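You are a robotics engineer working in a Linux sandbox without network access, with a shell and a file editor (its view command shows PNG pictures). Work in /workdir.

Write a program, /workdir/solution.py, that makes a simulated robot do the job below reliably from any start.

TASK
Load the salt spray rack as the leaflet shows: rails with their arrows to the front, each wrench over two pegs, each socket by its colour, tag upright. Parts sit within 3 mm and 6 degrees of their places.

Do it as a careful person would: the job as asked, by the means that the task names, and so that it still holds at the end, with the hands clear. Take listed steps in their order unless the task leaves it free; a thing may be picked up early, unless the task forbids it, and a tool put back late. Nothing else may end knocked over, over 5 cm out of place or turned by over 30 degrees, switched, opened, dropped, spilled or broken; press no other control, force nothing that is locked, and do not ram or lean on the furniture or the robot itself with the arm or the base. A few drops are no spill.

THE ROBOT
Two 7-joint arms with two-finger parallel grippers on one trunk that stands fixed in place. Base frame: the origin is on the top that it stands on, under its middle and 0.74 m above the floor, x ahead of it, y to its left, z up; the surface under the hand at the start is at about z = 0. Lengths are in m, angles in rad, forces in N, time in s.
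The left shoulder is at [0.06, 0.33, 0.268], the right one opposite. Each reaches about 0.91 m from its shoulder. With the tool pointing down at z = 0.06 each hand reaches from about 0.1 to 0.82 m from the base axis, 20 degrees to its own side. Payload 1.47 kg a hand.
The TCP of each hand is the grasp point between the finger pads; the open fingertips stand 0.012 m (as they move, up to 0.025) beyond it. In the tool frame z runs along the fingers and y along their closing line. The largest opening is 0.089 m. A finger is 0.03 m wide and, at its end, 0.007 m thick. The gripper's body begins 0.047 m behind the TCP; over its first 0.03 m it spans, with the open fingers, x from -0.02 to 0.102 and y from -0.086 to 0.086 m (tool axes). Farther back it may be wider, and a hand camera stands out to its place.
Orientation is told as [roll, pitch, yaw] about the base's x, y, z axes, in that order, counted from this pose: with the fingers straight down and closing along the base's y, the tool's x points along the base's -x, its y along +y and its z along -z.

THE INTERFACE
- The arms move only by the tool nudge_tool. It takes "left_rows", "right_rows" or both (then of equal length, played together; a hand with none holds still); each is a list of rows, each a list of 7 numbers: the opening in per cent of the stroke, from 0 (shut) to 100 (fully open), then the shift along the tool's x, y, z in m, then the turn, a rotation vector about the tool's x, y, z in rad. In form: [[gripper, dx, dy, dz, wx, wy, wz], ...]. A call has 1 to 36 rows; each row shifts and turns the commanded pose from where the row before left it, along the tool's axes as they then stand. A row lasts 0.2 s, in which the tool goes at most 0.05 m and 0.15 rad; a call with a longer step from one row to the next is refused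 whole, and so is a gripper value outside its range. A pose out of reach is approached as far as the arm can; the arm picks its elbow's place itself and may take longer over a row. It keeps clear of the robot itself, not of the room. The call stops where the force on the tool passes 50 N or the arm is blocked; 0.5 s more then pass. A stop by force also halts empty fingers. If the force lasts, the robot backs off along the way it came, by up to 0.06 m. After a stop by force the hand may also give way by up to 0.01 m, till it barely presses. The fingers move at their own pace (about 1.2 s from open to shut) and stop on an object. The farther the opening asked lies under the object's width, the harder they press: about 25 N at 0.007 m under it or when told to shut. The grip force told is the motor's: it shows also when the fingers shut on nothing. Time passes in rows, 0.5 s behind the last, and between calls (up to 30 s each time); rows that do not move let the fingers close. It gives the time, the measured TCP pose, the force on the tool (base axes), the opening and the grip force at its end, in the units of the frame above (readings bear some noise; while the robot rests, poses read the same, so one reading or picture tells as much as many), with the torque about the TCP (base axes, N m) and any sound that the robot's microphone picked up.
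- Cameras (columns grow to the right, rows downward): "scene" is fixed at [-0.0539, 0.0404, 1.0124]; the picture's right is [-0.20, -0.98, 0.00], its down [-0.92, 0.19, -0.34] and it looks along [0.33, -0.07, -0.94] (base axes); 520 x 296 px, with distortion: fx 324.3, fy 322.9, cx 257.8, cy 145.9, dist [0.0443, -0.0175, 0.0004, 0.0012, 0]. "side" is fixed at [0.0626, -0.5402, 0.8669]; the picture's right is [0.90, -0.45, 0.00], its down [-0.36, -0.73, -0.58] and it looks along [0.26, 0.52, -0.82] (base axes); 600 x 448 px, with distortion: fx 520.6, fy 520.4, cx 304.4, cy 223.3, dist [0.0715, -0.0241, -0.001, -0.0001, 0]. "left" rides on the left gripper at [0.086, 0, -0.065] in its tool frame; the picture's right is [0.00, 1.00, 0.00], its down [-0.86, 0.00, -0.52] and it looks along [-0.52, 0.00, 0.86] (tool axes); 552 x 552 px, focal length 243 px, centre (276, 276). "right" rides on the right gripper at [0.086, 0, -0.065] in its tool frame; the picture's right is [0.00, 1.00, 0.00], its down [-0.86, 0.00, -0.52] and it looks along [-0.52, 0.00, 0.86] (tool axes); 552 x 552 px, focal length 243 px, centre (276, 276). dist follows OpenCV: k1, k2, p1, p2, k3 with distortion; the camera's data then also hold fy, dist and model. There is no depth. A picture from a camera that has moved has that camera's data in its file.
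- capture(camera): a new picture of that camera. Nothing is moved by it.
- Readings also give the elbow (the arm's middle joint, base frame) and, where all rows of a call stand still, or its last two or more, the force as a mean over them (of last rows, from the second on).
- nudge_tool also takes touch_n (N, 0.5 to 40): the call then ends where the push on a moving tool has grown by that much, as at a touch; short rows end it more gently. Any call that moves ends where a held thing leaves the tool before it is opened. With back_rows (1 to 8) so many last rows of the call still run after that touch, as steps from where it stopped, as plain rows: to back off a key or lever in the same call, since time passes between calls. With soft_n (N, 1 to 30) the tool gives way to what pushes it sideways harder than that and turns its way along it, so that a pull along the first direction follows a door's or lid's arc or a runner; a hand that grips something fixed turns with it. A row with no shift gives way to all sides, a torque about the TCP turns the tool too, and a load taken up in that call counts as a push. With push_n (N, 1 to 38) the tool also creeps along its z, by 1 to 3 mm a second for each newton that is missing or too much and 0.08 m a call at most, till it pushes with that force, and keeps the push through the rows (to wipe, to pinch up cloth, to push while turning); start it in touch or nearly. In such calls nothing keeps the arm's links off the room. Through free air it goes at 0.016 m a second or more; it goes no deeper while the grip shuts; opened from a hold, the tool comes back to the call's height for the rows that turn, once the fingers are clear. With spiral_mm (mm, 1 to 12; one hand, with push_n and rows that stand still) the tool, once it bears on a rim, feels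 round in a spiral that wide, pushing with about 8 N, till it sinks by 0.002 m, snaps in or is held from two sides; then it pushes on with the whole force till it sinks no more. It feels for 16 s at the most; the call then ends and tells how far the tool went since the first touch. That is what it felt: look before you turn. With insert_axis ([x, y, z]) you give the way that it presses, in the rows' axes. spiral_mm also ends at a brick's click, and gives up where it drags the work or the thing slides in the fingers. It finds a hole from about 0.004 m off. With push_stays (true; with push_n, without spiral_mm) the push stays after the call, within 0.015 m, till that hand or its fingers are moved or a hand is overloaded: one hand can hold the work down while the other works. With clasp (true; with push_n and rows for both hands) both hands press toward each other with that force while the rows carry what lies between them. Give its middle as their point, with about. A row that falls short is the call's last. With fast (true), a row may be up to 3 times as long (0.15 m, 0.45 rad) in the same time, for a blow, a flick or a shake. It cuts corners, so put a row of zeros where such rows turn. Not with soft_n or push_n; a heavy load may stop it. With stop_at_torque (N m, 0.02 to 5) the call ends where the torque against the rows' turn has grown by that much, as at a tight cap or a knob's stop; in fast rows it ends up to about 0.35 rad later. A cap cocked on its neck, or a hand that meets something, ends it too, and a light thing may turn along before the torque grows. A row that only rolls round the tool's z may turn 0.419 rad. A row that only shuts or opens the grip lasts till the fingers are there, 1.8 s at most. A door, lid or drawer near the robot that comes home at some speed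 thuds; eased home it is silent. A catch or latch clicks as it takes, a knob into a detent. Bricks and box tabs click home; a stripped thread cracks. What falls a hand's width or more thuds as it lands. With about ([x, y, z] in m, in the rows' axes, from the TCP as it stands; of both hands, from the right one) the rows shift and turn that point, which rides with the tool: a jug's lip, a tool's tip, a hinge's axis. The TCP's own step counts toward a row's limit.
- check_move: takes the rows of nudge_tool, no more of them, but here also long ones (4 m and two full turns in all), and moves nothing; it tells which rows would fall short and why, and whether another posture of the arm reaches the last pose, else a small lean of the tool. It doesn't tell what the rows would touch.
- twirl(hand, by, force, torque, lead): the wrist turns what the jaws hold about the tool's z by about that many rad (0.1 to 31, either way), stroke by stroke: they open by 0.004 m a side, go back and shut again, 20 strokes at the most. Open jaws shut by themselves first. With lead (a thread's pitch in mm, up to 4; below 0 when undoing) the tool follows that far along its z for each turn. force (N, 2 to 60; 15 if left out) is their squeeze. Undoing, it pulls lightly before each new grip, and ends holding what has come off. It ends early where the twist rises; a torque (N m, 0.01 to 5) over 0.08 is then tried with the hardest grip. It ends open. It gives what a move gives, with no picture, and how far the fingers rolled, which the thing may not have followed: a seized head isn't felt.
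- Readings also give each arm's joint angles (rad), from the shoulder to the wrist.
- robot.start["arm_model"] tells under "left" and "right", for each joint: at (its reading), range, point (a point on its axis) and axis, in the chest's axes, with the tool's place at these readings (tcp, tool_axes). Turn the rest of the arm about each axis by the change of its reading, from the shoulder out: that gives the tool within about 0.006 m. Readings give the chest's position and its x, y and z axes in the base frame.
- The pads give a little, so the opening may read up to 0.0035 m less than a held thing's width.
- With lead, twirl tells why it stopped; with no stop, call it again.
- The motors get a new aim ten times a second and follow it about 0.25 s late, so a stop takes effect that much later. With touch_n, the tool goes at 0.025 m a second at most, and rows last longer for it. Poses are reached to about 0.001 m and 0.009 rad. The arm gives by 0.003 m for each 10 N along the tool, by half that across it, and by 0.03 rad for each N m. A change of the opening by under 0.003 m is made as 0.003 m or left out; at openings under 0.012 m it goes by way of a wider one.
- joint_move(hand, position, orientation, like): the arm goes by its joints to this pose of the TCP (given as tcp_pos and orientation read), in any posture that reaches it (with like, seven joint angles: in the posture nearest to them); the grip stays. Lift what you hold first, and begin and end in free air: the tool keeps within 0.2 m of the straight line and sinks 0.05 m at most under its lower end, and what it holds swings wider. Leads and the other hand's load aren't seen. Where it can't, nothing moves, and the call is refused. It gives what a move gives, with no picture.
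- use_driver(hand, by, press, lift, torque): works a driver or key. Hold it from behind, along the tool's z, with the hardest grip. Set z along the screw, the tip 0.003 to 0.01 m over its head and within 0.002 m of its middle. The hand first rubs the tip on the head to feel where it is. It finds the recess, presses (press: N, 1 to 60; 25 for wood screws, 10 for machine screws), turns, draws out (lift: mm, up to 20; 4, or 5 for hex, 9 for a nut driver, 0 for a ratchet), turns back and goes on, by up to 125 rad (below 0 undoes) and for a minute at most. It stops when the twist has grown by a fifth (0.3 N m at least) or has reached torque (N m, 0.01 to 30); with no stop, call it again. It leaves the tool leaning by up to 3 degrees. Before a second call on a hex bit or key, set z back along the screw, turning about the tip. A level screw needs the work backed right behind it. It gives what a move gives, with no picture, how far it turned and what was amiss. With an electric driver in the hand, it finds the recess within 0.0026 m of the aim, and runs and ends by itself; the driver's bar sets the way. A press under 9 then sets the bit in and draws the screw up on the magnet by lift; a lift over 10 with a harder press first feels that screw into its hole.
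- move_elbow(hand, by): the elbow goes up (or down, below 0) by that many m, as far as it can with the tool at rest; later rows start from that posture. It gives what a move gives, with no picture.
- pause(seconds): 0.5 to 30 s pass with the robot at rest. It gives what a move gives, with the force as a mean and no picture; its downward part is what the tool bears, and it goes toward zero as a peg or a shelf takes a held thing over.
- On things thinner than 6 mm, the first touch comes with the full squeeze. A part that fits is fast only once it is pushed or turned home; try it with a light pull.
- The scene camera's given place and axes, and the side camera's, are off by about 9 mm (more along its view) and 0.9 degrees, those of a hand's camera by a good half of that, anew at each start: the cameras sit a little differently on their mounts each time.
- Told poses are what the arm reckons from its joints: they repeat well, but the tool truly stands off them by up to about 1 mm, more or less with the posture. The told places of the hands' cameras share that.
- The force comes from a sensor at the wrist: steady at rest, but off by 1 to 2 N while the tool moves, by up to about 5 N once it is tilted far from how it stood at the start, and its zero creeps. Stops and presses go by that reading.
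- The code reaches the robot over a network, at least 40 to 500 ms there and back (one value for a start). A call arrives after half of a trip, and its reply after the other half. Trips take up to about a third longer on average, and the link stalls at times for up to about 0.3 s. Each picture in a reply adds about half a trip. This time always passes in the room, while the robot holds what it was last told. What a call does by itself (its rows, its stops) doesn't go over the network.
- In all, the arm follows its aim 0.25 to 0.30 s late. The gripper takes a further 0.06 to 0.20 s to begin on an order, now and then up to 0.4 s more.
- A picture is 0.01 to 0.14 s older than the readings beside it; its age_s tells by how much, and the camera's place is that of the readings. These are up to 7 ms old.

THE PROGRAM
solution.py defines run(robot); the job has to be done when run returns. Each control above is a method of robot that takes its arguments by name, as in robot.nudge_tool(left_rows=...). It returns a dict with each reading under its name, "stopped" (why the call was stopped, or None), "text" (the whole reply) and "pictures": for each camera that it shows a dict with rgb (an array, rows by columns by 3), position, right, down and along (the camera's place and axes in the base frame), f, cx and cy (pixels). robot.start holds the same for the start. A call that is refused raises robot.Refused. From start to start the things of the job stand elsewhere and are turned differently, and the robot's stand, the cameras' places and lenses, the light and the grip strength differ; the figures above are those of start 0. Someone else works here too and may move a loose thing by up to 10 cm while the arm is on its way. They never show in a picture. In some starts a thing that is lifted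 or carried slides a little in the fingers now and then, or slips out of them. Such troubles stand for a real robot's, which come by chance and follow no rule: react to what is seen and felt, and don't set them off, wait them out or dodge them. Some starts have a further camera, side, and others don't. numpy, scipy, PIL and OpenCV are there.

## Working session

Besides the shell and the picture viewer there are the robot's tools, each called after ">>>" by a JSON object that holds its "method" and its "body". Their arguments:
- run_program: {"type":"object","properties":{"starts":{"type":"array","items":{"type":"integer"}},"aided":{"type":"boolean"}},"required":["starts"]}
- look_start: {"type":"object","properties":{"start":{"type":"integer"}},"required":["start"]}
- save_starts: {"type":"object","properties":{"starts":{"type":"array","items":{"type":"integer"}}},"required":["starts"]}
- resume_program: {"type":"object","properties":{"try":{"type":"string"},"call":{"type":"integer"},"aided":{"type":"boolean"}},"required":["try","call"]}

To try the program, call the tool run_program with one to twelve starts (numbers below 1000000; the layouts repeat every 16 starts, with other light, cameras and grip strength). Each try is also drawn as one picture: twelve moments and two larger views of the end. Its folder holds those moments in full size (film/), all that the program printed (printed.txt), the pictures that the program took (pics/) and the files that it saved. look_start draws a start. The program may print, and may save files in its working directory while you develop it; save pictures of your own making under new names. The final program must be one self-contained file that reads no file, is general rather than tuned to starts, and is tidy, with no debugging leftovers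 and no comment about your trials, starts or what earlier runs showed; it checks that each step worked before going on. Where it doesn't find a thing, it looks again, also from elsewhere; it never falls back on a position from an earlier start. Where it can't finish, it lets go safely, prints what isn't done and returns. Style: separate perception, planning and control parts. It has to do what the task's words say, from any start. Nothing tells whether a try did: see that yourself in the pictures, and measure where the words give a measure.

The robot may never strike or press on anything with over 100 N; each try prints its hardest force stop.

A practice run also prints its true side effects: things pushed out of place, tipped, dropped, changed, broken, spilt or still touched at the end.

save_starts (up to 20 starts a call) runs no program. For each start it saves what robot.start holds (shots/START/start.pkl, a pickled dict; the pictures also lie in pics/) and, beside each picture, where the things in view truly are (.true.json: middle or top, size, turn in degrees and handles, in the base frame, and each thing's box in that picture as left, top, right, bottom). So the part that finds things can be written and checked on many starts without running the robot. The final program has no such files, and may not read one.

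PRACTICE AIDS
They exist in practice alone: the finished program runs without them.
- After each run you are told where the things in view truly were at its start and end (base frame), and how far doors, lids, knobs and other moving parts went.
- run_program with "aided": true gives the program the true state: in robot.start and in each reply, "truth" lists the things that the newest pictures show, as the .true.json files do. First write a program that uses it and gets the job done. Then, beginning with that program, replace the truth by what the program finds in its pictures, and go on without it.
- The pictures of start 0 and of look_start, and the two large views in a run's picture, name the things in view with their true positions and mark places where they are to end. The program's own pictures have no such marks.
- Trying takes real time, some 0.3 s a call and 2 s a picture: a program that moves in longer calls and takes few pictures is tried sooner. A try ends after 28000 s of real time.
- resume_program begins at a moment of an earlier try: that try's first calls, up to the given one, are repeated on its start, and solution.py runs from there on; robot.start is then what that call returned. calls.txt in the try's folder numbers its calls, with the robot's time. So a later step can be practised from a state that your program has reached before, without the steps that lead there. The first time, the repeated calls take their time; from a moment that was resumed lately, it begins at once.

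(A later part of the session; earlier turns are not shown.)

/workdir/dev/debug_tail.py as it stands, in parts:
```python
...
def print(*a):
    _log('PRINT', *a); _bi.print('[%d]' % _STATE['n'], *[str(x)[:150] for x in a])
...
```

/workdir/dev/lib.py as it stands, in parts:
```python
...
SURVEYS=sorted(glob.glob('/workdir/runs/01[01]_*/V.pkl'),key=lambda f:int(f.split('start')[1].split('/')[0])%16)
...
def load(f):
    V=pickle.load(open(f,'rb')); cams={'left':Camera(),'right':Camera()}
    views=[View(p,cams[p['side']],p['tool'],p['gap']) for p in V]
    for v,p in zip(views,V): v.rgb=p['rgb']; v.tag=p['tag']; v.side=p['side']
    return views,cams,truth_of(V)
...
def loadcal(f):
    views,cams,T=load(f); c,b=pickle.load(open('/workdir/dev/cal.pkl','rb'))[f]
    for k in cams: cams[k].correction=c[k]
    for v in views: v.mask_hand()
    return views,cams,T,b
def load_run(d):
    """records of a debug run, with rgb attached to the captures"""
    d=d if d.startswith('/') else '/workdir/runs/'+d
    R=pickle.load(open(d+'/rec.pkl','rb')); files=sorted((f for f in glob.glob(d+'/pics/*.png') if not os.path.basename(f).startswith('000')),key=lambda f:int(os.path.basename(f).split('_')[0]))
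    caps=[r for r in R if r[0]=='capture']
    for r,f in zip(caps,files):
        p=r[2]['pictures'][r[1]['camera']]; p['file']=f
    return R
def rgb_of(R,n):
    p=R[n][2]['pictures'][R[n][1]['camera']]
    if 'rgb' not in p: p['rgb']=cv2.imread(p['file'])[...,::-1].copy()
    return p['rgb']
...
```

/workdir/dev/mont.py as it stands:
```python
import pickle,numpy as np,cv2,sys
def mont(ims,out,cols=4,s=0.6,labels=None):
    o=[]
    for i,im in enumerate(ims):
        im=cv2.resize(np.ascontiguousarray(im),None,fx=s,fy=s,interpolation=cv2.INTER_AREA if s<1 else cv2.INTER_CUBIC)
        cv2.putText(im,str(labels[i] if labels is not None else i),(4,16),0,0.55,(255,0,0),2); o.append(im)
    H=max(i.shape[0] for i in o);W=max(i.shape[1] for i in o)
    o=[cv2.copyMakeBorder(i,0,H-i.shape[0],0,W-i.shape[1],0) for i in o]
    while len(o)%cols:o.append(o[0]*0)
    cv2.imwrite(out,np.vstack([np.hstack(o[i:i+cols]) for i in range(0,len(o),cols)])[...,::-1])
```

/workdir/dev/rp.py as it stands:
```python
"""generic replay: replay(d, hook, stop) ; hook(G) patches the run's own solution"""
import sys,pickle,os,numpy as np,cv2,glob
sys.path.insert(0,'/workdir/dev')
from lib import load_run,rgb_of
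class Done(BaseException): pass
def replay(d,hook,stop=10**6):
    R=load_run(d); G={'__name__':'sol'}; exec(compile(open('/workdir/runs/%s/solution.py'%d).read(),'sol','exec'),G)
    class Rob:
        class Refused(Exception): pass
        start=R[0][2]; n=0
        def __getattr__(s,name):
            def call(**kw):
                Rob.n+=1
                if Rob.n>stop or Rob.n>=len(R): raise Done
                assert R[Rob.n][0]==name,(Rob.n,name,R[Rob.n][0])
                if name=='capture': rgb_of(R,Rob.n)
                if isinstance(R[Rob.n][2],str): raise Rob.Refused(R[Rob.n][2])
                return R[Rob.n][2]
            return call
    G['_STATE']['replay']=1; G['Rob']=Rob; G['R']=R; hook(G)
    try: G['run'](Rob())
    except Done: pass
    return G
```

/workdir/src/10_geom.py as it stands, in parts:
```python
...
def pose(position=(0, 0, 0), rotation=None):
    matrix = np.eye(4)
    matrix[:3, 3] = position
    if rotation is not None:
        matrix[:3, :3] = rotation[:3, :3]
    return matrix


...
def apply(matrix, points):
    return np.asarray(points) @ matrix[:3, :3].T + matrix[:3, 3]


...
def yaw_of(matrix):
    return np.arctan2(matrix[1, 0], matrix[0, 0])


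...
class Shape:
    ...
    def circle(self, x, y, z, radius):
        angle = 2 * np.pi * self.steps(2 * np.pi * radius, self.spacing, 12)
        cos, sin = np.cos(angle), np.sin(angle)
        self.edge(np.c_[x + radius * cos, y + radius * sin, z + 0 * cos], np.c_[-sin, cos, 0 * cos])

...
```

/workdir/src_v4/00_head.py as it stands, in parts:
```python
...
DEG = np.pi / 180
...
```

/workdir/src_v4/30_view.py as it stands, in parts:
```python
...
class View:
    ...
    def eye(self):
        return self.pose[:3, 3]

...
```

View /workdir/runs/020_start83/film.png

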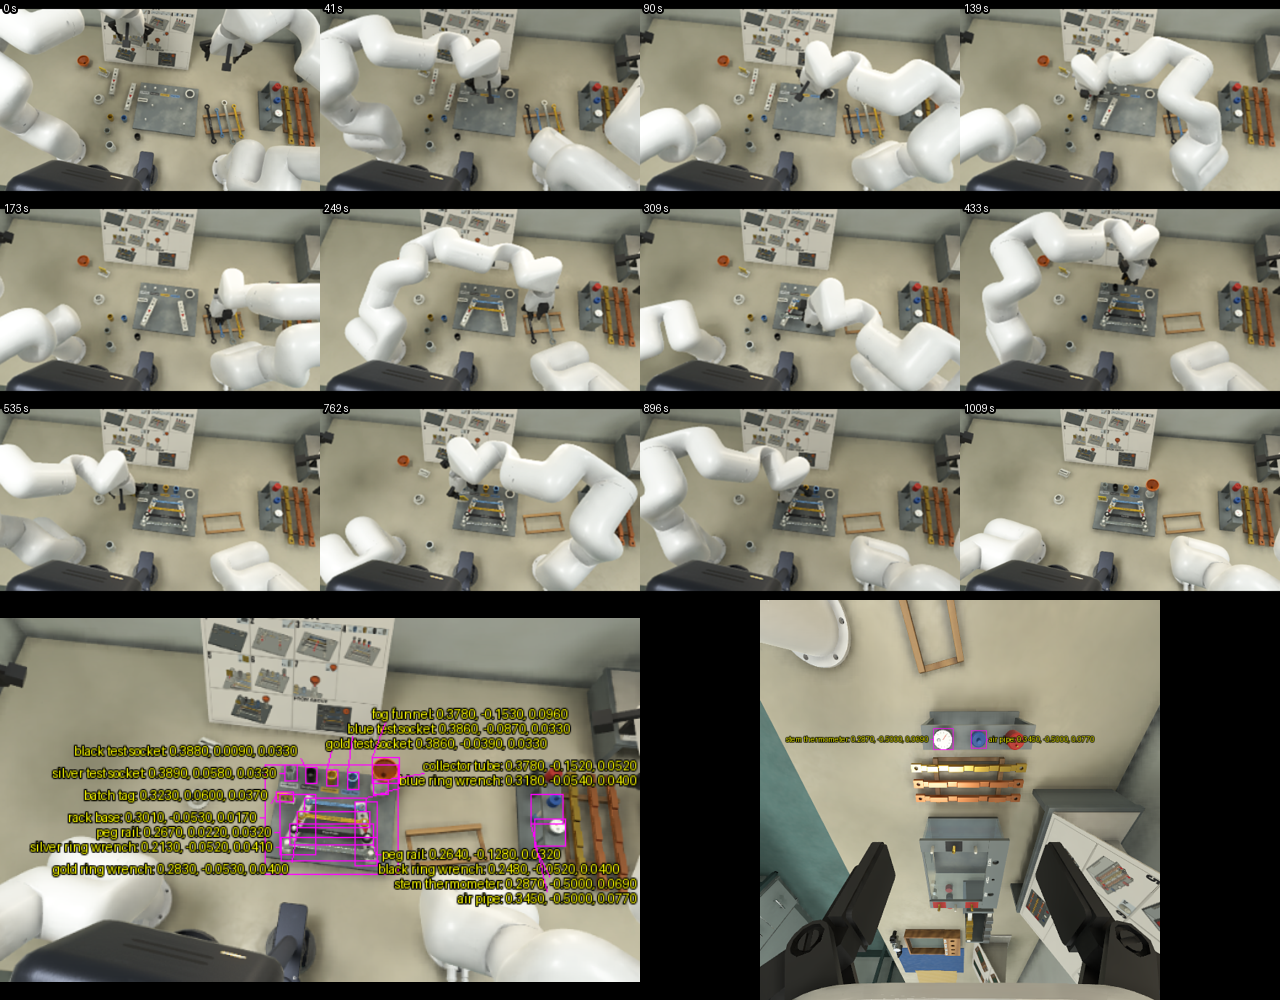

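```bash
cd /workdir && sed -n 208,275p runs/020_start83/log.txt | cut -c1-210; cat dev/cv.py; sed -n 1,200p dev/lib.py
```

```text
[253 503.5] STOPPED nudge_tool stopped in row 10 (left hand): the held thing left the tool; the commanded pose is now the measured one [('left_wrist_force', [0.4, 0.1, -0.1]), ('left_wrist_torque', [-0.02, 0.07
[253 503.5] PRINT Trying again: the part has slipped out of the left hand.
[263 522.4] search [('tag', ([349, 121, 17], [0.03, 1.0, 0.0], 'R', np.float64(0.77)))]
[267 535.4] search [('tag', ([349, 121, 18], [0.03, 1.0, 0.0], 'R', np.float64(0.76)))]
[267 535.4] plan tag 1 final w4 cost 6.44 gap 17 lean 30/60 tw 1.8/-1.4 [0.35, 0.142, 0.035]
[271 550.4]    match tag 0.79 3 [ 0.39 -1.09 -0.09 -0.18  0.05 -0.22]
[271 550.4] plan tag 1 final w4 cost 6.14 gap 17 lean 30/60 tw 1.8/-1.4 [0.351, 0.141, 0.035]
[273 554.0]    match tag 0.75 3 [ 0.11 -0.49  0.11 -0.12 -0.07  0.07]
[275 558.5]    path left  err [-0.15  0.42  0.29  0.05 -0.17 -0.3 ] gap 16.8
[277 559.9]    match tag 0.49 2 [ 0.46 -0.41  0.01 -0.    0.   -0.29]
[277 559.9] picked tag gap 4.0 [-30.11   0.62  38.1    0.15 119.82  -0.02]
[281 570.3]    hold True [-0.   -1.09 -0.   -0.    0.   -0.02] 0.61
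[281 570.3]    match rack 0.80 3 [ 1.43  0.25 -0.63  0.16 -0.21  0.15]
[283 574.6]    hold True [-0.    0.18 -0.   -0.    0.    0.02] 0.74
[283 574.6]    match rack 0.78 3 [-0.3   0.07 -0.34  0.18 -0.29 -0.  ]
[284 577.8]    path left STOP err [ 0.62  0.02 12.06  0.01  0.1   0.24] gap 4.0
[284 577.8]    lower left 8.1
[285 579.4]    path left STOP err [-0.1   0.2   7.86 -0.28 -0.    0.26] gap 4.0
[294 597.4] search [('tag', ([324, 56, 37], [0.01, 0.01, -1.0], 'R', np.float64(0.44)))]
[298 610.4] search [('tag', 'LOST')]
[315 655.8] search [('tag', ([323, 60, 38], [-0.01, -0.0, -1.0], 'R', np.float64(0.56)))]
[319 676.7] search [('tag', ([323, 59, 38], [-0.01, -0.0, -1.0], 'R', np.float64(0.38)))]
[319 676.7] plan tag -1 RELAY w4 cost 20.58 gap 17 lean 45/45 tw 1.0/-0.2 [0.324, 0.036, 0.061]
[321 706.5] straighten right [-1.171, 0.627, 2.382, 2.059, -0.415, 1.566, -1.581] [0.885, -0.4, 0.01, 2.082, 0.007, 1.456, -2.004]
[324 711.7]    match tag 0.63 3 [ 0.23 -0.77 -0.01 -0.   -0.02 -1.48]
[324 711.7]    match tube 0.47 3 [-0.57  1.81 -0.41  0.2   0.37 -0.68]
[324 711.7]    match tube 0.48 5 [-0.58  1.82 -0.41  0.19  0.37 -0.67]
[324 711.7] plan tag -1 RELAY w4 cost 20.18 gap 17 lean 45/45 tw 0.9/-0.2 [0.323, 0.035, 0.061]
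[326 719.8]    match tag 0.65 3 [ 0.51 -1.35 -0.02 -0.01 -0.08  0.44]
[328 724.2]    path right  err [-0.11 -0.57 -0.2  -0.17 -0.13  0.09] gap 17.2
[330 725.7]    match tag 0.45 2 [ 0.22 -0.09  0.01  0.    0.   -0.78]
[330 725.7] picked tag gap 4.0 [ 16.8    0.11  17.29  -0.22 -44.84   0.48]
[333 735.1] STOPPED nudge_tool stopped in row 22 (right hand): the arm was blocked (hand on something outside); the commanded pose is now the measured one [('right_wrist_force', [0.7, -1.2, 1.4]), ('right_wrist
[333 735.1]    path right STOP err [-16.92   9.71 141.2    0.34  -2.29   2.44] gap 4.0
[333 735.1] PRINT Trying again: the right hand was stopped: stopped in row 22 (right hand): the arm was blocked (hand on something outside); the commanded pose is now the measured one.
[337 746.8]    path right STOP err [-0.53  0.43 83.6   0.04  0.03 -0.04] gap 4.0
[337 746.8]    lower left 79.6
[347 766.6] search [('tag', ([322, 60, 37], [-0.0, 0.0, 1.0], 'R', np.float64(0.41)))]
[351 779.2] search [('tag', 'LOST')]
[368 829.6] search [('tag', ([323, 59, 38], [0.0, -0.01, -1.0], 'R', np.float64(0.48)))]
[372 849.8] search [('tag', ([323, 58, 43], [0.01, 0.46, 0.89], 'F', np.float64(0.7)))]
[372 849.8] plan tag 1 final w4 cost 1.27 gap 17 lean 12/15 tw -0.9/-0.7 [0.323, 0.066, 0.065]
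[375 875.9]    match tag 0.74 3 [ 0.19  0.35 -1.92  1.05 -0.27 -0.25]
[375 875.9]    match tube 0.52 3 [ 0.48 -1.74 -0.16 -0.08  0.08  0.1 ]
[375 875.9] plan tag 1 final w4 cost 0.96 gap 17 lean 11/15 tw -0.9/-0.7 [0.323, 0.066, 0.063]
[377 879.5]    match tag 0.78 3 [-0.02  0.63 -0.3  -1.85 -0.55  0.02]
[379 883.9]    path left  err [-0.57 -0.23 -0.13 -0.05 -0.04 -0.21] gap 16.8
[381 885.4]    match tag 0.69 2 [ 0.14  0.04  0.67  0.67  0.45 -0.08]
[381 885.4] picked tag gap 4.0 [   9.75   -0.31   44.41   -0.19 -163.86    0.02]
[385 891.3]    hold True [-0.    0.24 -0.    0.   -0.    0.03] 0.78
[385 891.3]    match rack 0.76 3 [-0.92 -0.84 -0.34  0.11 -0.03 -0.21]
[387 895.6]    hold True [ 0.    0.16  0.   -0.    0.   -0.04] 0.73
[387 895.6]    match rack 0.75 3 [ 0.05 -0.18 -0.62  0.14 -0.09  0.04]
[388 898.7]    path left STOP err [ 0.47 -0.74 14.84  0.05 -0.04  0.08] gap 4.0
[388 898.7]    lower left 10.8
[389 900.3]    path left STOP err [ 0.    0.3  10.84  0.1  -0.04  0.08] gap 4.0
[390 905.7] STOPPED nudge_tool stopped in row 3 (left hand): it sank and bears again, or is held from two sides; the commanded pose is now the measured one [('left_wrist_force', [0.4, -0.1, 0.9]), ('left_wrist_
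[390 905.7]    path left STOP err [  0.1    3.1  -12.1   -0.45   0.67  -0.1 ] gap 4.0
[390 905.7]    feel [  0.1    3.1  -12.1   -0.45   0.67  -0.1 ]
[394 910.6]    match rack 0.80 3 [-0.04  0.16 -0.21  0.12 -0.   -0.05]
[394 910.6]    match tag 0.74 3 [ 0.32  0.2  -0.12 -0.22 -0.01  0.02]
[394 910.6] let go tag [  -0.2     0.32   -0.12    0.34    0.02 -179.98]
[394 910.6] plan tube 1 final w30 cost 0.59 gap 43 lean 15/15 tw 0.0/-0.3 [0.091, 0.152, 0.07]
[397 916.0]    match tube 0.83 3 [-0.3   0.91 -0.19  0.35 -0.3  -0.5 ]
[397 916.0] plan tube 1 final w30 cost 0.49 gap 43 lean 15/15 tw 0.1/-0.3 [0.09, 0.153, 0.07]
[399 919.8]    match tube 0.75 3 [ 0.19  0.29 -0.04  0.02 -0.07 -0.07]
[401 924.2]    path left  err [ 0.32 -0.46 -0.21 -0.16 -0.02 -0.02] gap 42.4
[403 925.7]    match tube 0.76 2 [-0.22  0.06 -0.04 -0.03 -0.01  0.01]
"""cv.py case... : first views of the cases around the found part"""
from lib import *
ims=[]
for n in sys.argv[1:]:
    name=n if n[0]=='0' else '016_start'+n
    S,views,area=load_case(name,True); ps=[p for p in S.was if not p.lost and p in S.parts]; p=ps[-1]
    vs=sorted(views,key=lambda v:np.linalg.norm(v.project(p.middle)-276))[:2]
    for v in vs:
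        c=np.clip(v.project(p.middle),90,462).astype(int); ims.append(overlay(v,[p],2,(c[0]-80,c[1]-70,c[0]+80,c[1]+70),S.others(p)))
mont(ims,'/workdir/v/a.png',4,1)
import sys,pickle,glob,time,os; sys.path.insert(0,'/workdir/dev')
for _f in sorted(glob.glob('/workdir/src/*.py')): exec(compile(open(_f).read(),_f,'exec'))
from mont import mont
np.set_printoptions(precision=3,suppress=True,linewidth=170)
SURVEYS=sorted(glob.glob('/workdir/runs/01[01]_*/V.pkl'),key=lambda f:int(f.split('start')[1].split('/')[0])%16)
def truth_of(V):
    T={}
    for p in V:
        for t in p['truth'] or []: T[(t['name'],tuple(t['centre']))]=t
    return list(T.values())
def true_pose(t):
    z=0
    if 'wrench' in t['name'] and 'ring' in t['name']: z=0.0165
    if t['name']=='batch tag': z=0.006
    return flat_pose(*t['centre'][:2],z,t['yaw']*DEG)
def load(f):
    V=pickle.load(open(f,'rb')); cams={'left':Camera(),'right':Camera()}
    views=[View(p,cams[p['side']],p['tool'],p['gap']) for p in V]
    for v,p in zip(views,V): v.rgb=p['rgb']; v.tag=p['tag']; v.side=p['side']
    return views,cams,truth_of(V)
def overlay(view,bodies,z=2,box=None,blockers=None,mask=False):
    im=np.clip(view.rgb if hasattr(view,'rgb') else view.image,0,255).astype('u1').copy()
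    if mask: im[view.free==0]=im[view.free==0]//2+(0,0,100)
    im=cv2.resize(im,None,fx=z,fy=z,interpolation=cv2.INTER_CUBIC); U=[]
    for b in bodies:
        m=Match(b,view,2,[o for o in (blockers if blockers is not None else bodies) if o is not b])
        if not m.size: continue
        uv=(view.project(m.points)+.5)*z-.5; U.append(uv)
        s=(m.strength*np.exp(-0.5*(m.offsets/0.9)**2)).max(1)
        for u,g in zip(uv,s): cv2.circle(im,(int(u[0]*16),int(u[1]*16)),12,(0,255,0) if g>0.4 else (255,0,255),-1,cv2.LINE_AA,4)
    if box=='auto' and U:
        U=np.vstack(U); a=np.maximum(U.min(0)-25,0).astype(int); b=(U.max(0)+25).astype(int); return im[a[1]:b[1],a[0]:b[0]]
    if box is not None and box!='auto': return im[box[1]*z:box[3]*z,box[0]*z:box[2]*z]
    return im
def v6(T): return np.r_[T[:3,3]/MM,rotvec(T)/DEG].round(2)
def loadcal(f):
    views,cams,T=load(f); c,b=pickle.load(open('/workdir/dev/cal.pkl','rb'))[f]
    for k in cams: cams[k].correction=c[k]
    for v in views: v.mask_hand()
    return views,cams,T,b
def load_run(d):
    """records of a debug run, with rgb attached to the captures"""
    d=d if d.startswith('/') else '/workdir/runs/'+d
    R=pickle.load(open(d+'/rec.pkl','rb')); files=sorted((f for f in glob.glob(d+'/pics/*.png') if not os.path.basename(f).startswith('000')),key=lambda f:int(os.path.basename(f).split('_')[0]))
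    caps=[r for r in R if r[0]=='capture']
    for r,f in zip(caps,files):
        p=r[2]['pictures'][r[1]['camera']]; p['file']=f
    return R
def rgb_of(R,n):
    p=R[n][2]['pictures'][R[n][1]['camera']]
    if 'rgb' not in p: p['rgb']=cv2.imread(p['file'])[...,::-1].copy()
    return p['rgb']
def crops(R,ns,out,box=(150,170,400,420),s=2,cols=2):
    mont([rgb_of(R,n)[box[1]:box[3],box[0]:box[2]] for n in ns],out,cols,s,ns)
_RUNS={}
def load_case(name):
    C=pickle.load(open('/workdir/dev/cases/%s.pkl'%name,'rb'))
    if C['run'] not in _RUNS: _RUNS[C['run']]=load_run(C['run'])
    R=_RUNS[C['run']]; S=Scene(); T=[S.rack,S.tag_holder]+S.furniture+S.parts
    for t,p,l,m in zip(T,C['poses'],C['lost'],C['mates']): t.pose,t.lost,t.mates=p,l,[T[k] for k in m]
    cams={k:Camera(c,list(t)) for k,(c,t) in C['cams'].items()}; views=[]
    for n,side,tool,gap in C['views']:
        rgb=rgb_of(R,n); v=View(R[n][2]['pictures'][side],cams[side],tool,float(gap)); v.rgb=rgb; v.n=n; views.append(v)
    return S,views,C['area']
def case_scene(name,after=False):
    """scene of a case with homes; after=True: as the run's search left it"""
    C=pickle.load(open('/workdir/dev/cases/%s.pkl'%name,'rb')); S=Scene(); T=[S.rack,S.tag_holder]+S.furniture+S.parts
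    for t,p,l,m,h in zip(T,C['poses'],C['lost'],C['mates'],C.get('homes',C['poses'])): t.pose,t.lost,t.mates,t.home=p,l,[T[k] for k in m],h
    was=[t for t in T if t.lost]
    if after:
        for t,(p,l,f) in zip(T,C['after']):
            if t.lost and not l: t.fallen=True
            t.pose,t.lost,t.slack=p,l,FALLEN if f else RESTING
    return S,C,was
def load_case(name,after=False):
    S,C,was=case_scene(name,after)
    if C['run'] not in _RUNS: _RUNS.clear(); _RUNS[C['run']]=load_run(C['run'])
    R=_RUNS[C['run']]; S.was=was
    cams={k:Camera(c,list(t)) for k,(c,t) in C['cams'].items()}; views=[]
    for n,side,tool,gap in C['views']:
        rgb=rgb_of(R,n); v=View(R[n][2]['pictures'][side],cams[side],tool,float(gap)); v.rgb=rgb; v.n=n; views.append(v)
    return S,views,C['area']
def case_names(pat='0*'):
    return sorted((os.path.basename(f)[:-4] for f in glob.glob('/workdir/dev/cases/%s.pkl'%pat)),key=lambda s:(s.rsplit('_',1)[0],int(s.rsplit('_',1)[1])))
```

```bash
cd /workdir/dev && cat cases.py; export OMP_NUM_THREADS=1; python3 cases.py 020; cat > q.py <<'E'
from lib import *
R=load_run('020_start83')
for n in range(283,340):
    r=R[n]
    if r[0]!='capture' and isinstance(r[2],dict) and 'left_tcp_pos' in r[2] and (n<290 or n>329):
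        s='left' if n<320 else 'right'
        print(n,r[0],{k:(len(v) if 'rows' in k else v) for k,v in r[1].items()},r[2][s+'_tcp_pos'],r[2][s+'_orientation'],r[2][s+'_wrist_force'],r[2][s+'_wrist_torque'],r[2][s+'_elbow'],r[2]['left_tcp_pos'],r[2]['left_elbow'])
ns=[n for n in range(283,376) if R[n][0]=='capture']; print(ns)
ims=[]
for n in ns:
    p=R[n][2]['pictures'][R[n][1]['camera']]; rgb=rgb_of(R,n)
    d=np.array([.323,.06,.04])-p['position']; z=d@p['along']
    u,v=int(276+243*(d@p['right'])/z),int(276+243*(d@p['down'])/z)
    if z>0 and z<0.26 and 40<u<512 and 40<v<512: ims.append((n,rgb[v-40:v+40,u-40:u+40]))
mont([i for n,i in ims][:18],'/workdir/v/a.png',6,2.5,[n for n,i in ims][:18])
E
python3 q.py
```

```text
"""cases.py run... : replays and dumps the first fallen search after each drop (and every search that left the part lost)"""
from rp import *
def dump(d):
    if os.path.exists('/workdir/runs/%s/cases.pkl'%d):
        for C in pickle.load(open('/workdir/runs/%s/cases.pkl'%d,'rb')): pickle.dump(dict(C,run=d),open('/workdir/dev/cases/%s_%d.pkl'%(d,C['n']),'wb'))
        return
    d,_,stop=d.partition(':')
    def hook(G):
        J=[]; init=G['Job'].__init__
        def i2(s,r): init(s,r); J.append(s)
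        G['Job'].__init__=i2; look=G['Arm'].look
        def l2(s): v=look(s); v.n=G['Rob'].n; v.side=s.side; return v
        G['Arm'].look=l2; f=G['Scene'].search
        def search(s,things,views,area=G['TABLE'],fallen=False):
            T=[s.rack,s.tag_holder]+s.furniture+s.parts; n=G['Rob'].n
            C=dict(run=d,n=n,poses=[t.pose for t in T],homes=[t.home for t in T],lost=[t.lost for t in T],mates=[[T.index(m) for m in t.mates] for t in T],area=area,
              views=[(v.n,v.side,v.tool,float(v.gap)) for v in views],cams={a.side:(a.camera.correction,list(a.camera.tints)) for a in J[0].arms},tools=[a.tool for a in J[0].arms])
            f(s,things,views,area,fallen)
            C['after']=[(t.pose,t.lost,t.slack is G['FALLEN']) for t in T]
            if fallen: pickle.dump(C,open('/workdir/dev/cases/%s_%d.pkl'%(d,n),'wb'))
        G['Scene'].search=search
    replay(d,hook,int(stop or 10**6))
for d in sys.argv[1:]: dump(d)
284 nudge_tool {'left_rows': 18, 'touch_n': 4} [0.3238, 0.0775, 0.0673] [-0.009, 1.047, 1.553] [0.3, 0.7, 0.2] [-0.13, 0.02, -0.06] [0.176, 0.589, 0.3591] [0.3238, 0.0775, 0.0673] [0.176, 0.589, 0.3591]
285 nudge_tool {'left_rows': 11, 'touch_n': 7} [0.3237, 0.0777, 0.0671] [-0.013, 1.052, 1.55] [0.1, 0.7, 0.4] [-0.09, 0.02, -0.06] [0.175, 0.5899, 0.357] [0.3237, 0.0777, 0.0671] [0.175, 0.5899, 0.357]
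286 nudge_tool {'left_rows': 1} [0.3237, 0.0776, 0.0672] [-0.01, 1.043, 1.552] [0.0, 0.6, -0.2] [-0.05, 0.02, -0.07] [0.1761, 0.5879, 0.3599] [0.3237, 0.0776, 0.0672] [0.1761, 0.5879, 0.3599]
287 nudge_tool {'left_rows': 6} [0.3236, 0.0771, 0.0962] [-0.01, 1.043, 1.552] [0.2, 0.5, -0.7] [-0.1, 0.03, -0.09] [0.1551, 0.5941, 0.3692] [0.3236, 0.0771, 0.0962] [0.1551, 0.5941, 0.3692]
288 nudge_tool {'left_rows': 4} [0.3236, 0.0771, 0.1473] [-0.016, 1.049, 1.544] [0.1, 0.5, -0.6] [-0.09, 0.03, -0.09] [0.118, 0.6039, 0.3688] [0.3236, 0.0771, 0.1473] [0.118, 0.6039, 0.3688]
289 nudge_tool {'left_rows': 16} [0.3319, 0.089, 0.1806] [0.005, 0.004, 0.422] [0.2, -0.4, -0.2] [0.05, 0.02, -0.01] [0.194, 0.4871, 0.4829] [0.3319, 0.089, 0.1806] [0.194, 0.4871, 0.4829]
331 nudge_tool {'right_rows': 5} [0.3241, 0.0336, 0.0815] [-0.007, 0.778, -1.586] [0.7, -1.2, 0.4] [0.07, 0.06, 0.06] [0.1101, -0.2731, 0.5559] [0.3001, 0.5395, 0.3515] [-0.092, 0.5122, 0.4479]
332 nudge_tool {'right_rows': 5} [0.3245, 0.0335, 0.1409] [-0.009, 0.778, -1.586] [0.7, -1.2, 0.2] [0.09, 0.07, 0.08] [0.0762, -0.3159, 0.565] [0.3001, 0.5394, 0.3515] [-0.092, 0.5122, 0.4479]
333 nudge_tool {'right_rows': 26} [0.5065, -0.2154, 0.2633] [-0.019, -0.748, -3.086] [0.7, -1.2, 1.4] [0.13, -0.09, -0.11] [0.276, -0.2919, 0.4691] [0.3001, 0.5395, 0.3515] [-0.092, 0.5122, 0.4479]
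334 nudge_tool {'right_rows': 7} [0.5064, -0.2157, 0.2933] [-0.019, -0.748, -3.086] [0.2, -1.2, 1.5] [0.13, -0.15, -0.11] [0.2799, -0.292, 0.4651] [0.3001, 0.5395, 0.3515] [-0.092, 0.5122, 0.4479]
335 nudge_tool {'right_rows': 20} [0.3246, 0.0339, 0.1408] [-0.01, 0.779, -1.574] [0.5, -0.8, 0.4] [0.04, 0.03, 0.05] [0.075, -0.3132, 0.5651] [0.3001, 0.5395, 0.3515] [-0.092, 0.5122, 0.4479]
336 nudge_tool {'right_rows': 14, 'touch_n': 6} [0.3235, 0.0341, 0.0809] [-0.01, 0.779, -1.574] [0.4, -1.1, 0.3] [0.07, 0.03, 0.04] [0.113, -0.2739, 0.5558] [0.3001, 0.5395, 0.3515] [-0.092, 0.5122, 0.4479]
337 nudge_tool {'right_rows': 36, 'touch_n': 4} [0.3235, 0.034, 0.0796] [-0.01, 0.779, -1.574] [0.6, -0.5, 0.8] [0.04, 0.03, 0.05] [0.114, -0.2729, 0.5551] [0.3001, 0.5395, 0.3515] [-0.092, 0.5122, 0.4479]
338 nudge_tool {'right_rows': 1} [0.3234, 0.034, 0.0796] [-0.01, 0.779, -1.574] [0.3, -1.0, 0.6] [0.03, 0.02, 0.03] [0.114, -0.2729, 0.5551] [0.3001, 0.5395, 0.3515] [-0.092, 0.5122, 0.4479]
339 nudge_tool {'right_rows': 6} [0.3237, 0.0343, 0.1096] [-0.01, 0.779, -1.574] [0.2, -0.9, 0.7] [0.03, 0.01, 0.01] [0.0938, -0.293, 0.561] [0.3001, 0.5395, 0.3515] [-0.092, 0.5122, 0.4479]
[283, 290, 292, 294, 296, 298, 300, 302, 304, 306, 308, 310, 313, 315, 317, 319, 324, 326, 330, 343, 345, 347, 349, 351, 353, 355, 358, 360, 362, 364, 366, 368, 370, 372, 375]Traceback (most recent call last):
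  File "/workdir/dev/cases.py", line 23, in <module>
    for d in sys.argv[1:]: dump(d)
                           ~~~~^^^
  File "/workdir/dev/cases.py", line 22, in dump
    replay(d,hook,int(stop or 10**6))
    ~~~~~~^^^^^^^^^^^^^^^^^^^^^^^^^^^
  File "/workdir/dev/rp.py", line 7, in replay
    R=load_run(d); G={'__name__':'sol'}; exec(compile(open('/workdir/runs/%s/solution.py'%d).read(),'sol','exec'),G)
  File "/workdir/dev/lib.py", line 44, in load_run
    R=pickle.load(open(d+'/rec.pkl','rb')); files=sorted((f for f in glob.glob(d+'/pics/*.png') if not os.path.basename(f).startswith('000')),key=lambda f:int(os.path.basename(f).split('_')[0]))
                  ~~~~^^^^^^^^^^^^^^^^^^^
FileNotFoundError: [Errno 2] No such file or directory: '/workdir/runs/020/rec.pkl'
```

View /workdir/v/a.png

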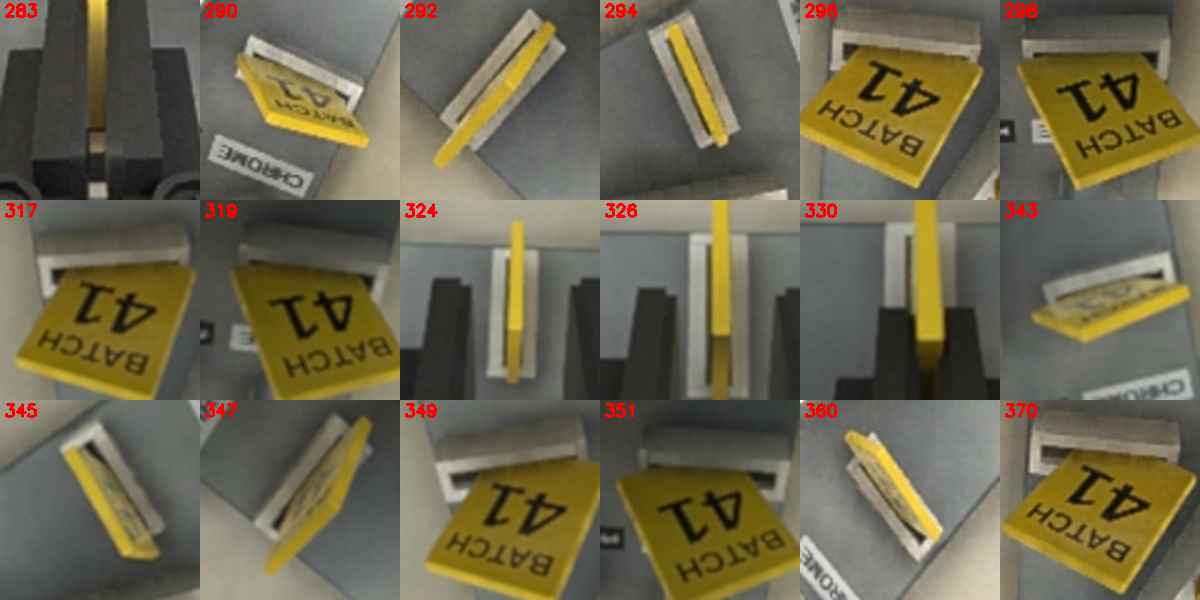

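```bash
cd /workdir/dev && export OMP_NUM_THREADS=1; python3 cases.py 020_start83 020_start84; ls cases | grep 020; python3 - <<'E'
from lib import *
R=load_run('020_start83')
print(R[284][2]['text']); print(R[333][2]['text'])
E
```

```text
020_start83_263.pkl
020_start83_267.pkl
020_start83_294.pkl
020_start83_298.pkl
020_start83_315.pkl
020_start83_319.pkl
020_start83_347.pkl
020_start83_351.pkl
020_start83_368.pkl
020_start83_372.pkl
020_start84_212.pkl
020_start84_216.pkl
time_s: 577.8
left_tcp_pos: [0.3238, 0.0775, 0.0673]
left_orientation: [-0.009, 1.047, 1.553]
left_wrist_force: [0.3, 0.7, 0.2]
left_wrist_torque: [-0.13, 0.02, -0.06]
left_finger_gap: 0.004
left_grip_force: 25.7
left_joint angles: [1.827, -1.173, -2.059, 2.866, -0.752, 0.028, -1.204]
left_elbow: [0.176, 0.589, 0.3591]
right_tcp_pos: [0.3208, -0.5198, 0.3594]
right_orientation: [-0.002, 0.004, -1.573]
right_wrist_force: [0.2, -0.4, 0.5]
right_wrist_torque: [0.05, 0.01, 0.0]
right_finger_gap: 0.0884
right_grip_force: 0.0
right_joint angles: [0.449, -0.768, -0.684, 2.117, -0.454, 1.66, -1.693]
right_elbow: [-0.083, -0.436, 0.507]
left joints allow a turn about the tool's z of: [2.269, -5.76]
chest position: [-0.0001, -0.0001, 0.2679]
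chest axes: [[1.0, 0.0, 0.0], [0.0, 1.0, 0.0], [0.0, 0.0, 1.0]]
stopped in row 11 (left hand): the force on the tool changed by as much as was asked; the commanded pose now lies on the row's line, as far along as the tool got
time_s: 735.1
left_tcp_pos: [0.3001, 0.5395, 0.3515]
left_orientation: [-0.003, -0.005, 1.658]
left_wrist_force: [0.5, -0.6, -0.3]
left_wrist_torque: [0.09, 0.07, -0.01]
left_finger_gap: 0.0888
left_grip_force: 0.1
left_joint angles: [0.721, -1.045, -0.768, 2.119, -0.681, 1.841, -1.428]
left_elbow: [-0.092, 0.5122, 0.4479]
right_tcp_pos: [0.5065, -0.2154, 0.2633]
right_orientation: [-0.019, -0.748, -3.086]
right_wrist_force: [0.7, -1.2, 1.4]
right_wrist_torque: [0.13, -0.09, -0.11]
right_finger_gap: 0.004
right_grip_force: 25.2
right_joint angles: [0.164, 0.651, 0.031, 1.072, 0.115, 2.157, 0.175]
right_elbow: [0.276, -0.2919, 0.4691]
right joints allow a turn about the tool's z of: [3.142, -4.014]
the right wrist leant on something, up to 87 N
chest position: [-0.0001, -0.0001, 0.2679]
chest axes: [[1.0, 0.0, 0.0], [0.0, 1.0, 0.0], [0.0, 0.0, 1.0]]
stops so far: 1
stopped in row 22 (right hand): the arm was blocked (hand on something outside); the commanded pose is now the measured one
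```

```bash
cd /workdir/dev && export OMP_NUM_THREADS=1; grep -l "leant on" ../runs/*/rec.pkl ../runs/*/*.txt 2>/dev/null; ls ../shots | tr '\n' ' '; cat > q.py <<'E'
from lib import *
import json
ims=[]
for i in range(16):
    st=pickle.load(open('/workdir/shots/%d/start.pkl'%i,'rb')); p=st['pictures']['scene']
    P=pickle.load(open('scene%d.pkl'%i,'rb')) if os.path.exists('scene%d.pkl'%i) else None
    im=np.array(p['rgb']).copy()
    if P is not None:
        L=P[2]; print(i,'leaflet foot',L[:2,3],round(yaw_of(L)/DEG,1),'back',apply(L,[(-.21,.193,0),(.21,.193,0)])[:,:2].ravel())
    ims.append(im[:150])
mont(ims,'/workdir/v/a.png',3,0.9,list(range(16)))
E
python3 q.py
```

```text
../runs/020_start83/rec.pkl
0 1 10 100003 1003 11 12 13 14 15 16 17 18 19 2 3 35 4 5 51 6 7 8 9 0 leaflet foot [ 0.457 -0.01 ] -88.4 back [ 0.645  0.206  0.656 -0.214]
1 leaflet foot [ 0.558 -0.101] -89.9 back [ 0.75   0.11   0.751 -0.31 ]
2 leaflet foot [0.556 0.031] -90.0 back [ 0.749  0.241  0.749 -0.179]
3 leaflet foot [0.52  0.076] -90.4 back [ 0.714  0.284  0.711 -0.136]
4 leaflet foot [ 0.531 -0.219] -90.2 back [ 0.725 -0.01   0.724 -0.43 ]
5 leaflet foot [ 0.554 -0.147] -87.5 back [ 0.738  0.071  0.756 -0.349]
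6 leaflet foot [0.569 0.004] -90.1 back [ 0.763  0.214  0.762 -0.206]
7 leaflet foot [ 0.565 -0.042] -87.7 back [ 0.749  0.176  0.766 -0.244]
8 leaflet foot [ 0.492 -0.063] -88.0 back [ 0.677  0.153  0.692 -0.266]
9 leaflet foot [ 0.443 -0.109] -92.3 back [ 0.645  0.093  0.628 -0.326]
10 leaflet foot [0.484 0.082] -90.3 back [ 0.678  0.291  0.677 -0.129]
11 leaflet foot [ 0.572 -0.023] -89.7 back [ 0.764  0.188  0.766 -0.232]
12 leaflet foot [ 0.509 -0.029] -87.9 back [ 0.694  0.188  0.71  -0.232]
13 leaflet foot [ 0.51  -0.138] -88.0 back [ 0.695  0.079  0.71  -0.341]
14 leaflet foot [ 0.444 -0.057] -91.3 back [ 0.642  0.148  0.633 -0.272]
```

View /workdir/v/a.png

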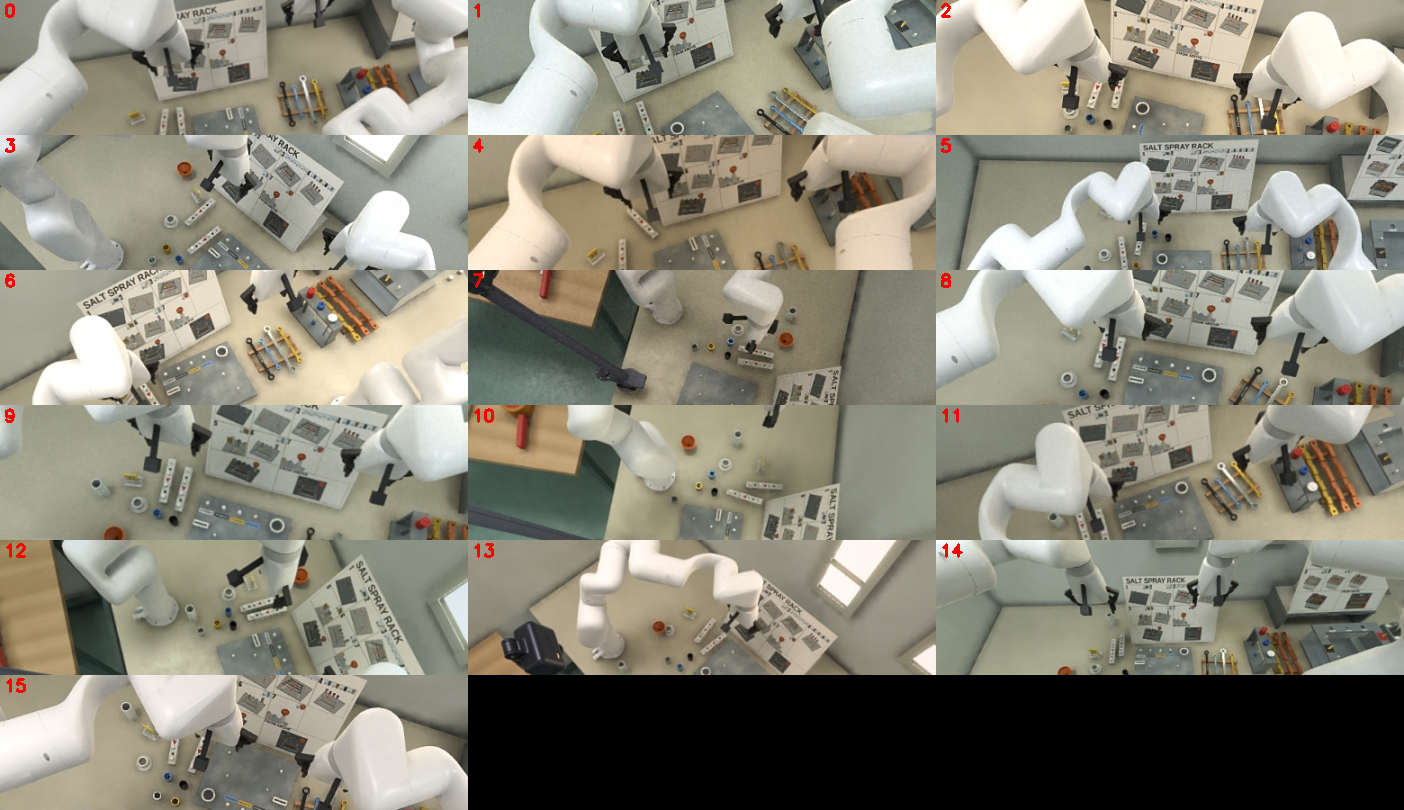

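```bash
cd /workdir/dev && export OMP_NUM_THREADS=1; cat > q.py <<'E'
from lib import *
def ortho(p,z=0,x0=1.1,y0=1.1,c=0.005,W=440,H=200):
    ys=y0-c*np.arange(W); xs=x0-c*np.arange(H)
    P=np.stack(np.broadcast_arrays(xs[:,None],ys[None],z+0*xs[:,None]),-1)-p['position']
    L=P@np.c_[p['right'],p['down'],p['along']]; a=L[...,:2]/L[...,2:]; r2=(a**2).sum(-1,keepdims=True)
    d=p.get('dist',[0]*5); a=a*(1+d[0]*r2+d[1]*r2**2)
    uv=a*[p['f'],p.get('fy',p['f'])]+[p['cx'],p['cy']]; uv[(L[...,2]<0)|(r2[...,0]>2)]=-9
    im=cv2.remap(np.array(p['rgb']),*np.float32(uv).transpose(2,0,1),cv2.INTER_LINEAR)
    for x in (0.7,0.8): 
        for y in np.arange(-1,1.1,.1): cv2.circle(im,(int((y0-y)/c),int((x0-x)/c)),1,(255,0,0),-1)
    for y in (0.7,0.8,-0.7,-0.8):
        for x in np.arange(0.1,0.7,.1): cv2.circle(im,(int((y0-y)/c),int((x0-x)/c)),1,(255,0,0),-1)
    return im
ims=[];ls=[]
for i in [0,1,2,3,4,5,6,7,8,9,10,11,12,13,14,15,16,17,18,19,35]:
    st=pickle.load(open('/workdir/shots/%d/start.pkl'%i,'rb'))
    ims.append(ortho(st['pictures']['scene'])); ls.append(i)
mont(ims,'/workdir/v/a.png',3,1,ls)
E
python3 q.py
```

```text
(no output)
```

View /workdir/v/a.png

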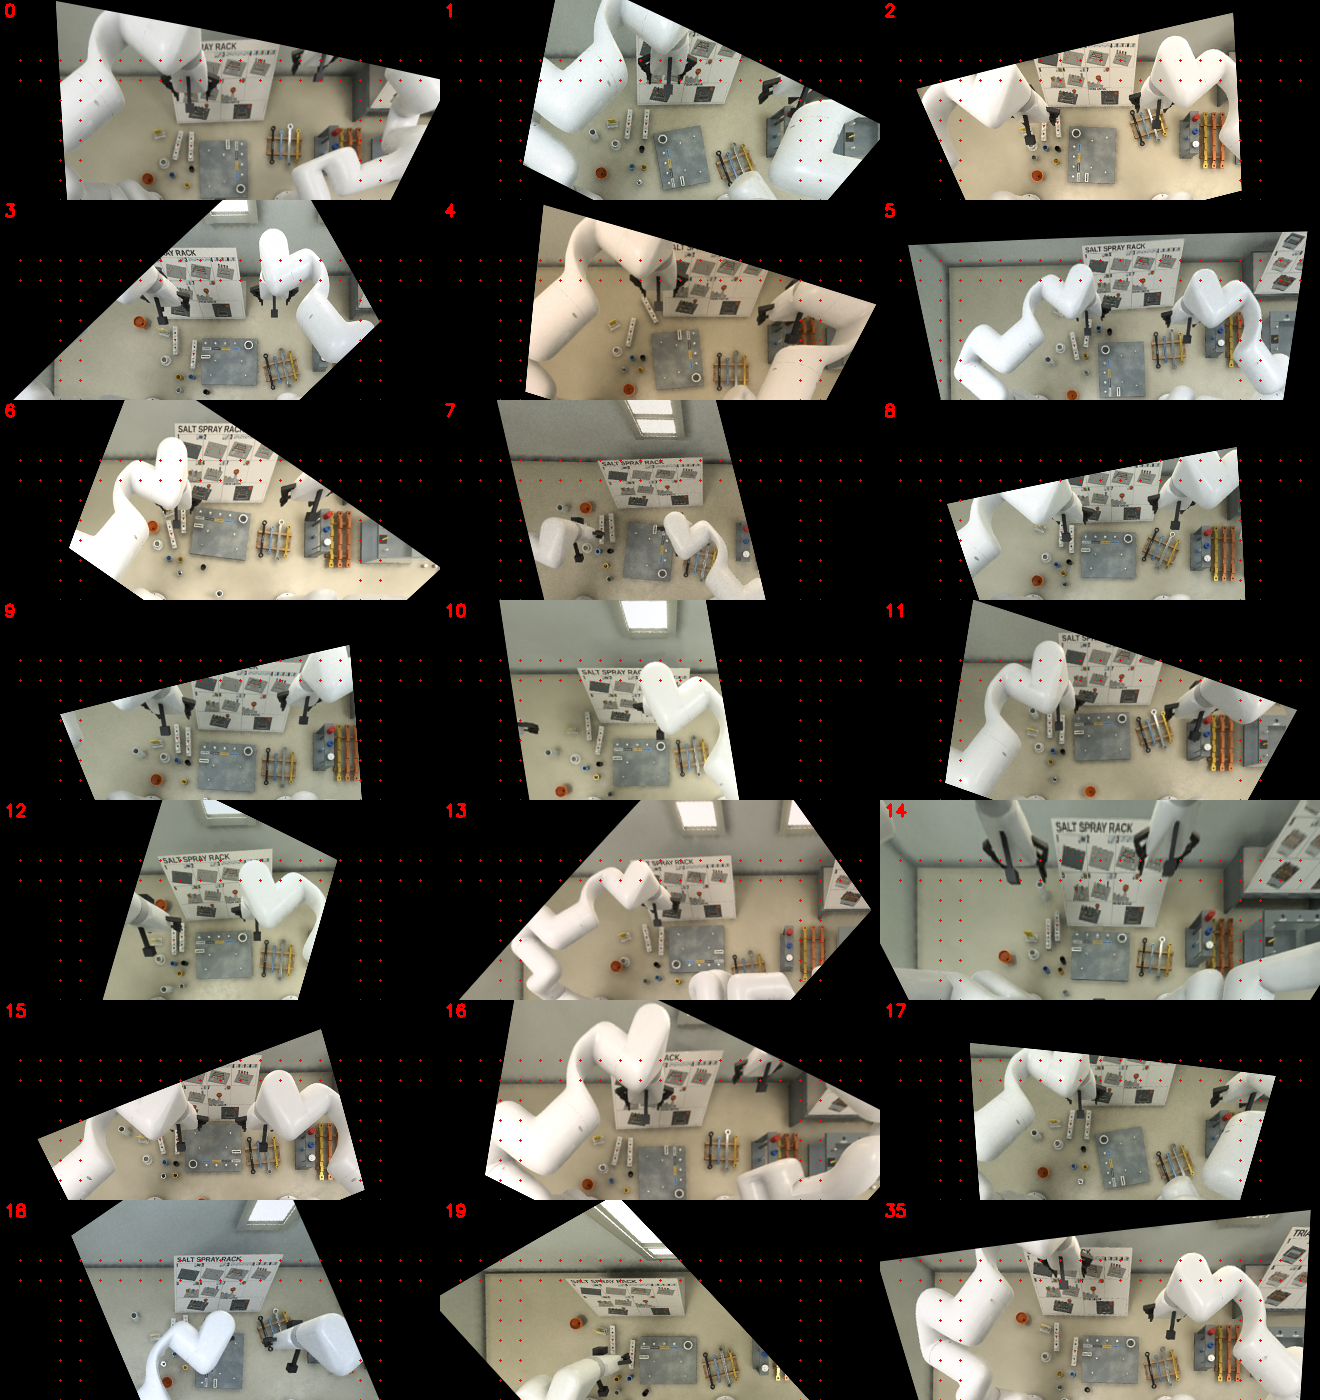

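```bash
cd /workdir/dev && export OMP_NUM_THREADS=1; cat > q.py <<'E'
from lib import *
for i in range(15):
    P=pickle.load(open('scene%d.pkl'%i,'rb')); print(i,'stand',P[3][:2,3],round(yaw_of(P[3])/DEG,1),'leaflet back %.3f'%apply(P[2],[(-.21,.193,0),(.21,.193,0)])[:,0].max(),'parts max x %.2f'%max(p[0,3] for p in P[6:]))
views,cams,T,b=loadcal(SURVEYS[2])
P=pickle.load(open('scene2.pkl','rb'))
vs=[v for v in views if v.side=='right' and v.eye[2]>0.3]
ims=[]
for v in vs[:2]:
    im=v.rgb.copy(); print(v.eye, v.pose[:3,2])
    ims.append(im)
st=pickle.load(open('/workdir/shots/14/start.pkl','rb')); ims.append(cv2.resize(np.array(st['pictures']['scene']['rgb']),None,fx=1.3,fy=1.3))
mont(ims,'/workdir/v/a.png',2,1)
E
python3 q.py
```

```text
0 stand [ 0.294 -0.5  ] -0.2 leaflet back 0.656 parts max x 0.40
1 stand [ 0.396 -0.55 ] 0.1 leaflet back 0.751 parts max x 0.46
2 stand [ 0.395 -0.451] -0.0 leaflet back 0.749 parts max x 0.52
3 stand [ 0.346 -0.499] -0.0 leaflet back 0.714 parts max x 0.49
4 stand [ 0.396 -0.55 ] -0.0 leaflet back 0.725 parts max x 0.56
5 stand [ 0.395 -0.549] 0.0 leaflet back 0.756 parts max x 0.55
6 stand [ 0.394 -0.45 ] 0.0 leaflet back 0.763 parts max x 0.52
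7 stand [ 0.395 -0.45 ] -0.1 leaflet back 0.766 parts max x 0.55
8 stand [ 0.345 -0.499] -0.1 leaflet back 0.692 parts max x 0.46
9 stand [ 0.345 -0.501] 0.0 leaflet back 0.645 parts max x 0.40
10 stand [ 0.345 -0.35 ] 0.1 leaflet back 0.678 parts max x 0.47
11 stand [ 0.395 -0.45 ] -0.1 leaflet back 0.766 parts max x 0.51
12 stand [ 0.346 -0.45 ] -0.1 leaflet back 0.710 parts max x 0.57
13 stand [ 0.347 -0.599] 0.4 leaflet back 0.710 parts max x 0.42
14 stand [ 0.346 -0.45 ] -0.1 leaflet back 0.642 parts max x 0.58
[ 0.364 -0.275  0.374] [ 0.096 -0.509 -0.856]
[ 0.406 -0.279  0.374] [-0.52  -0.005 -0.854]
```

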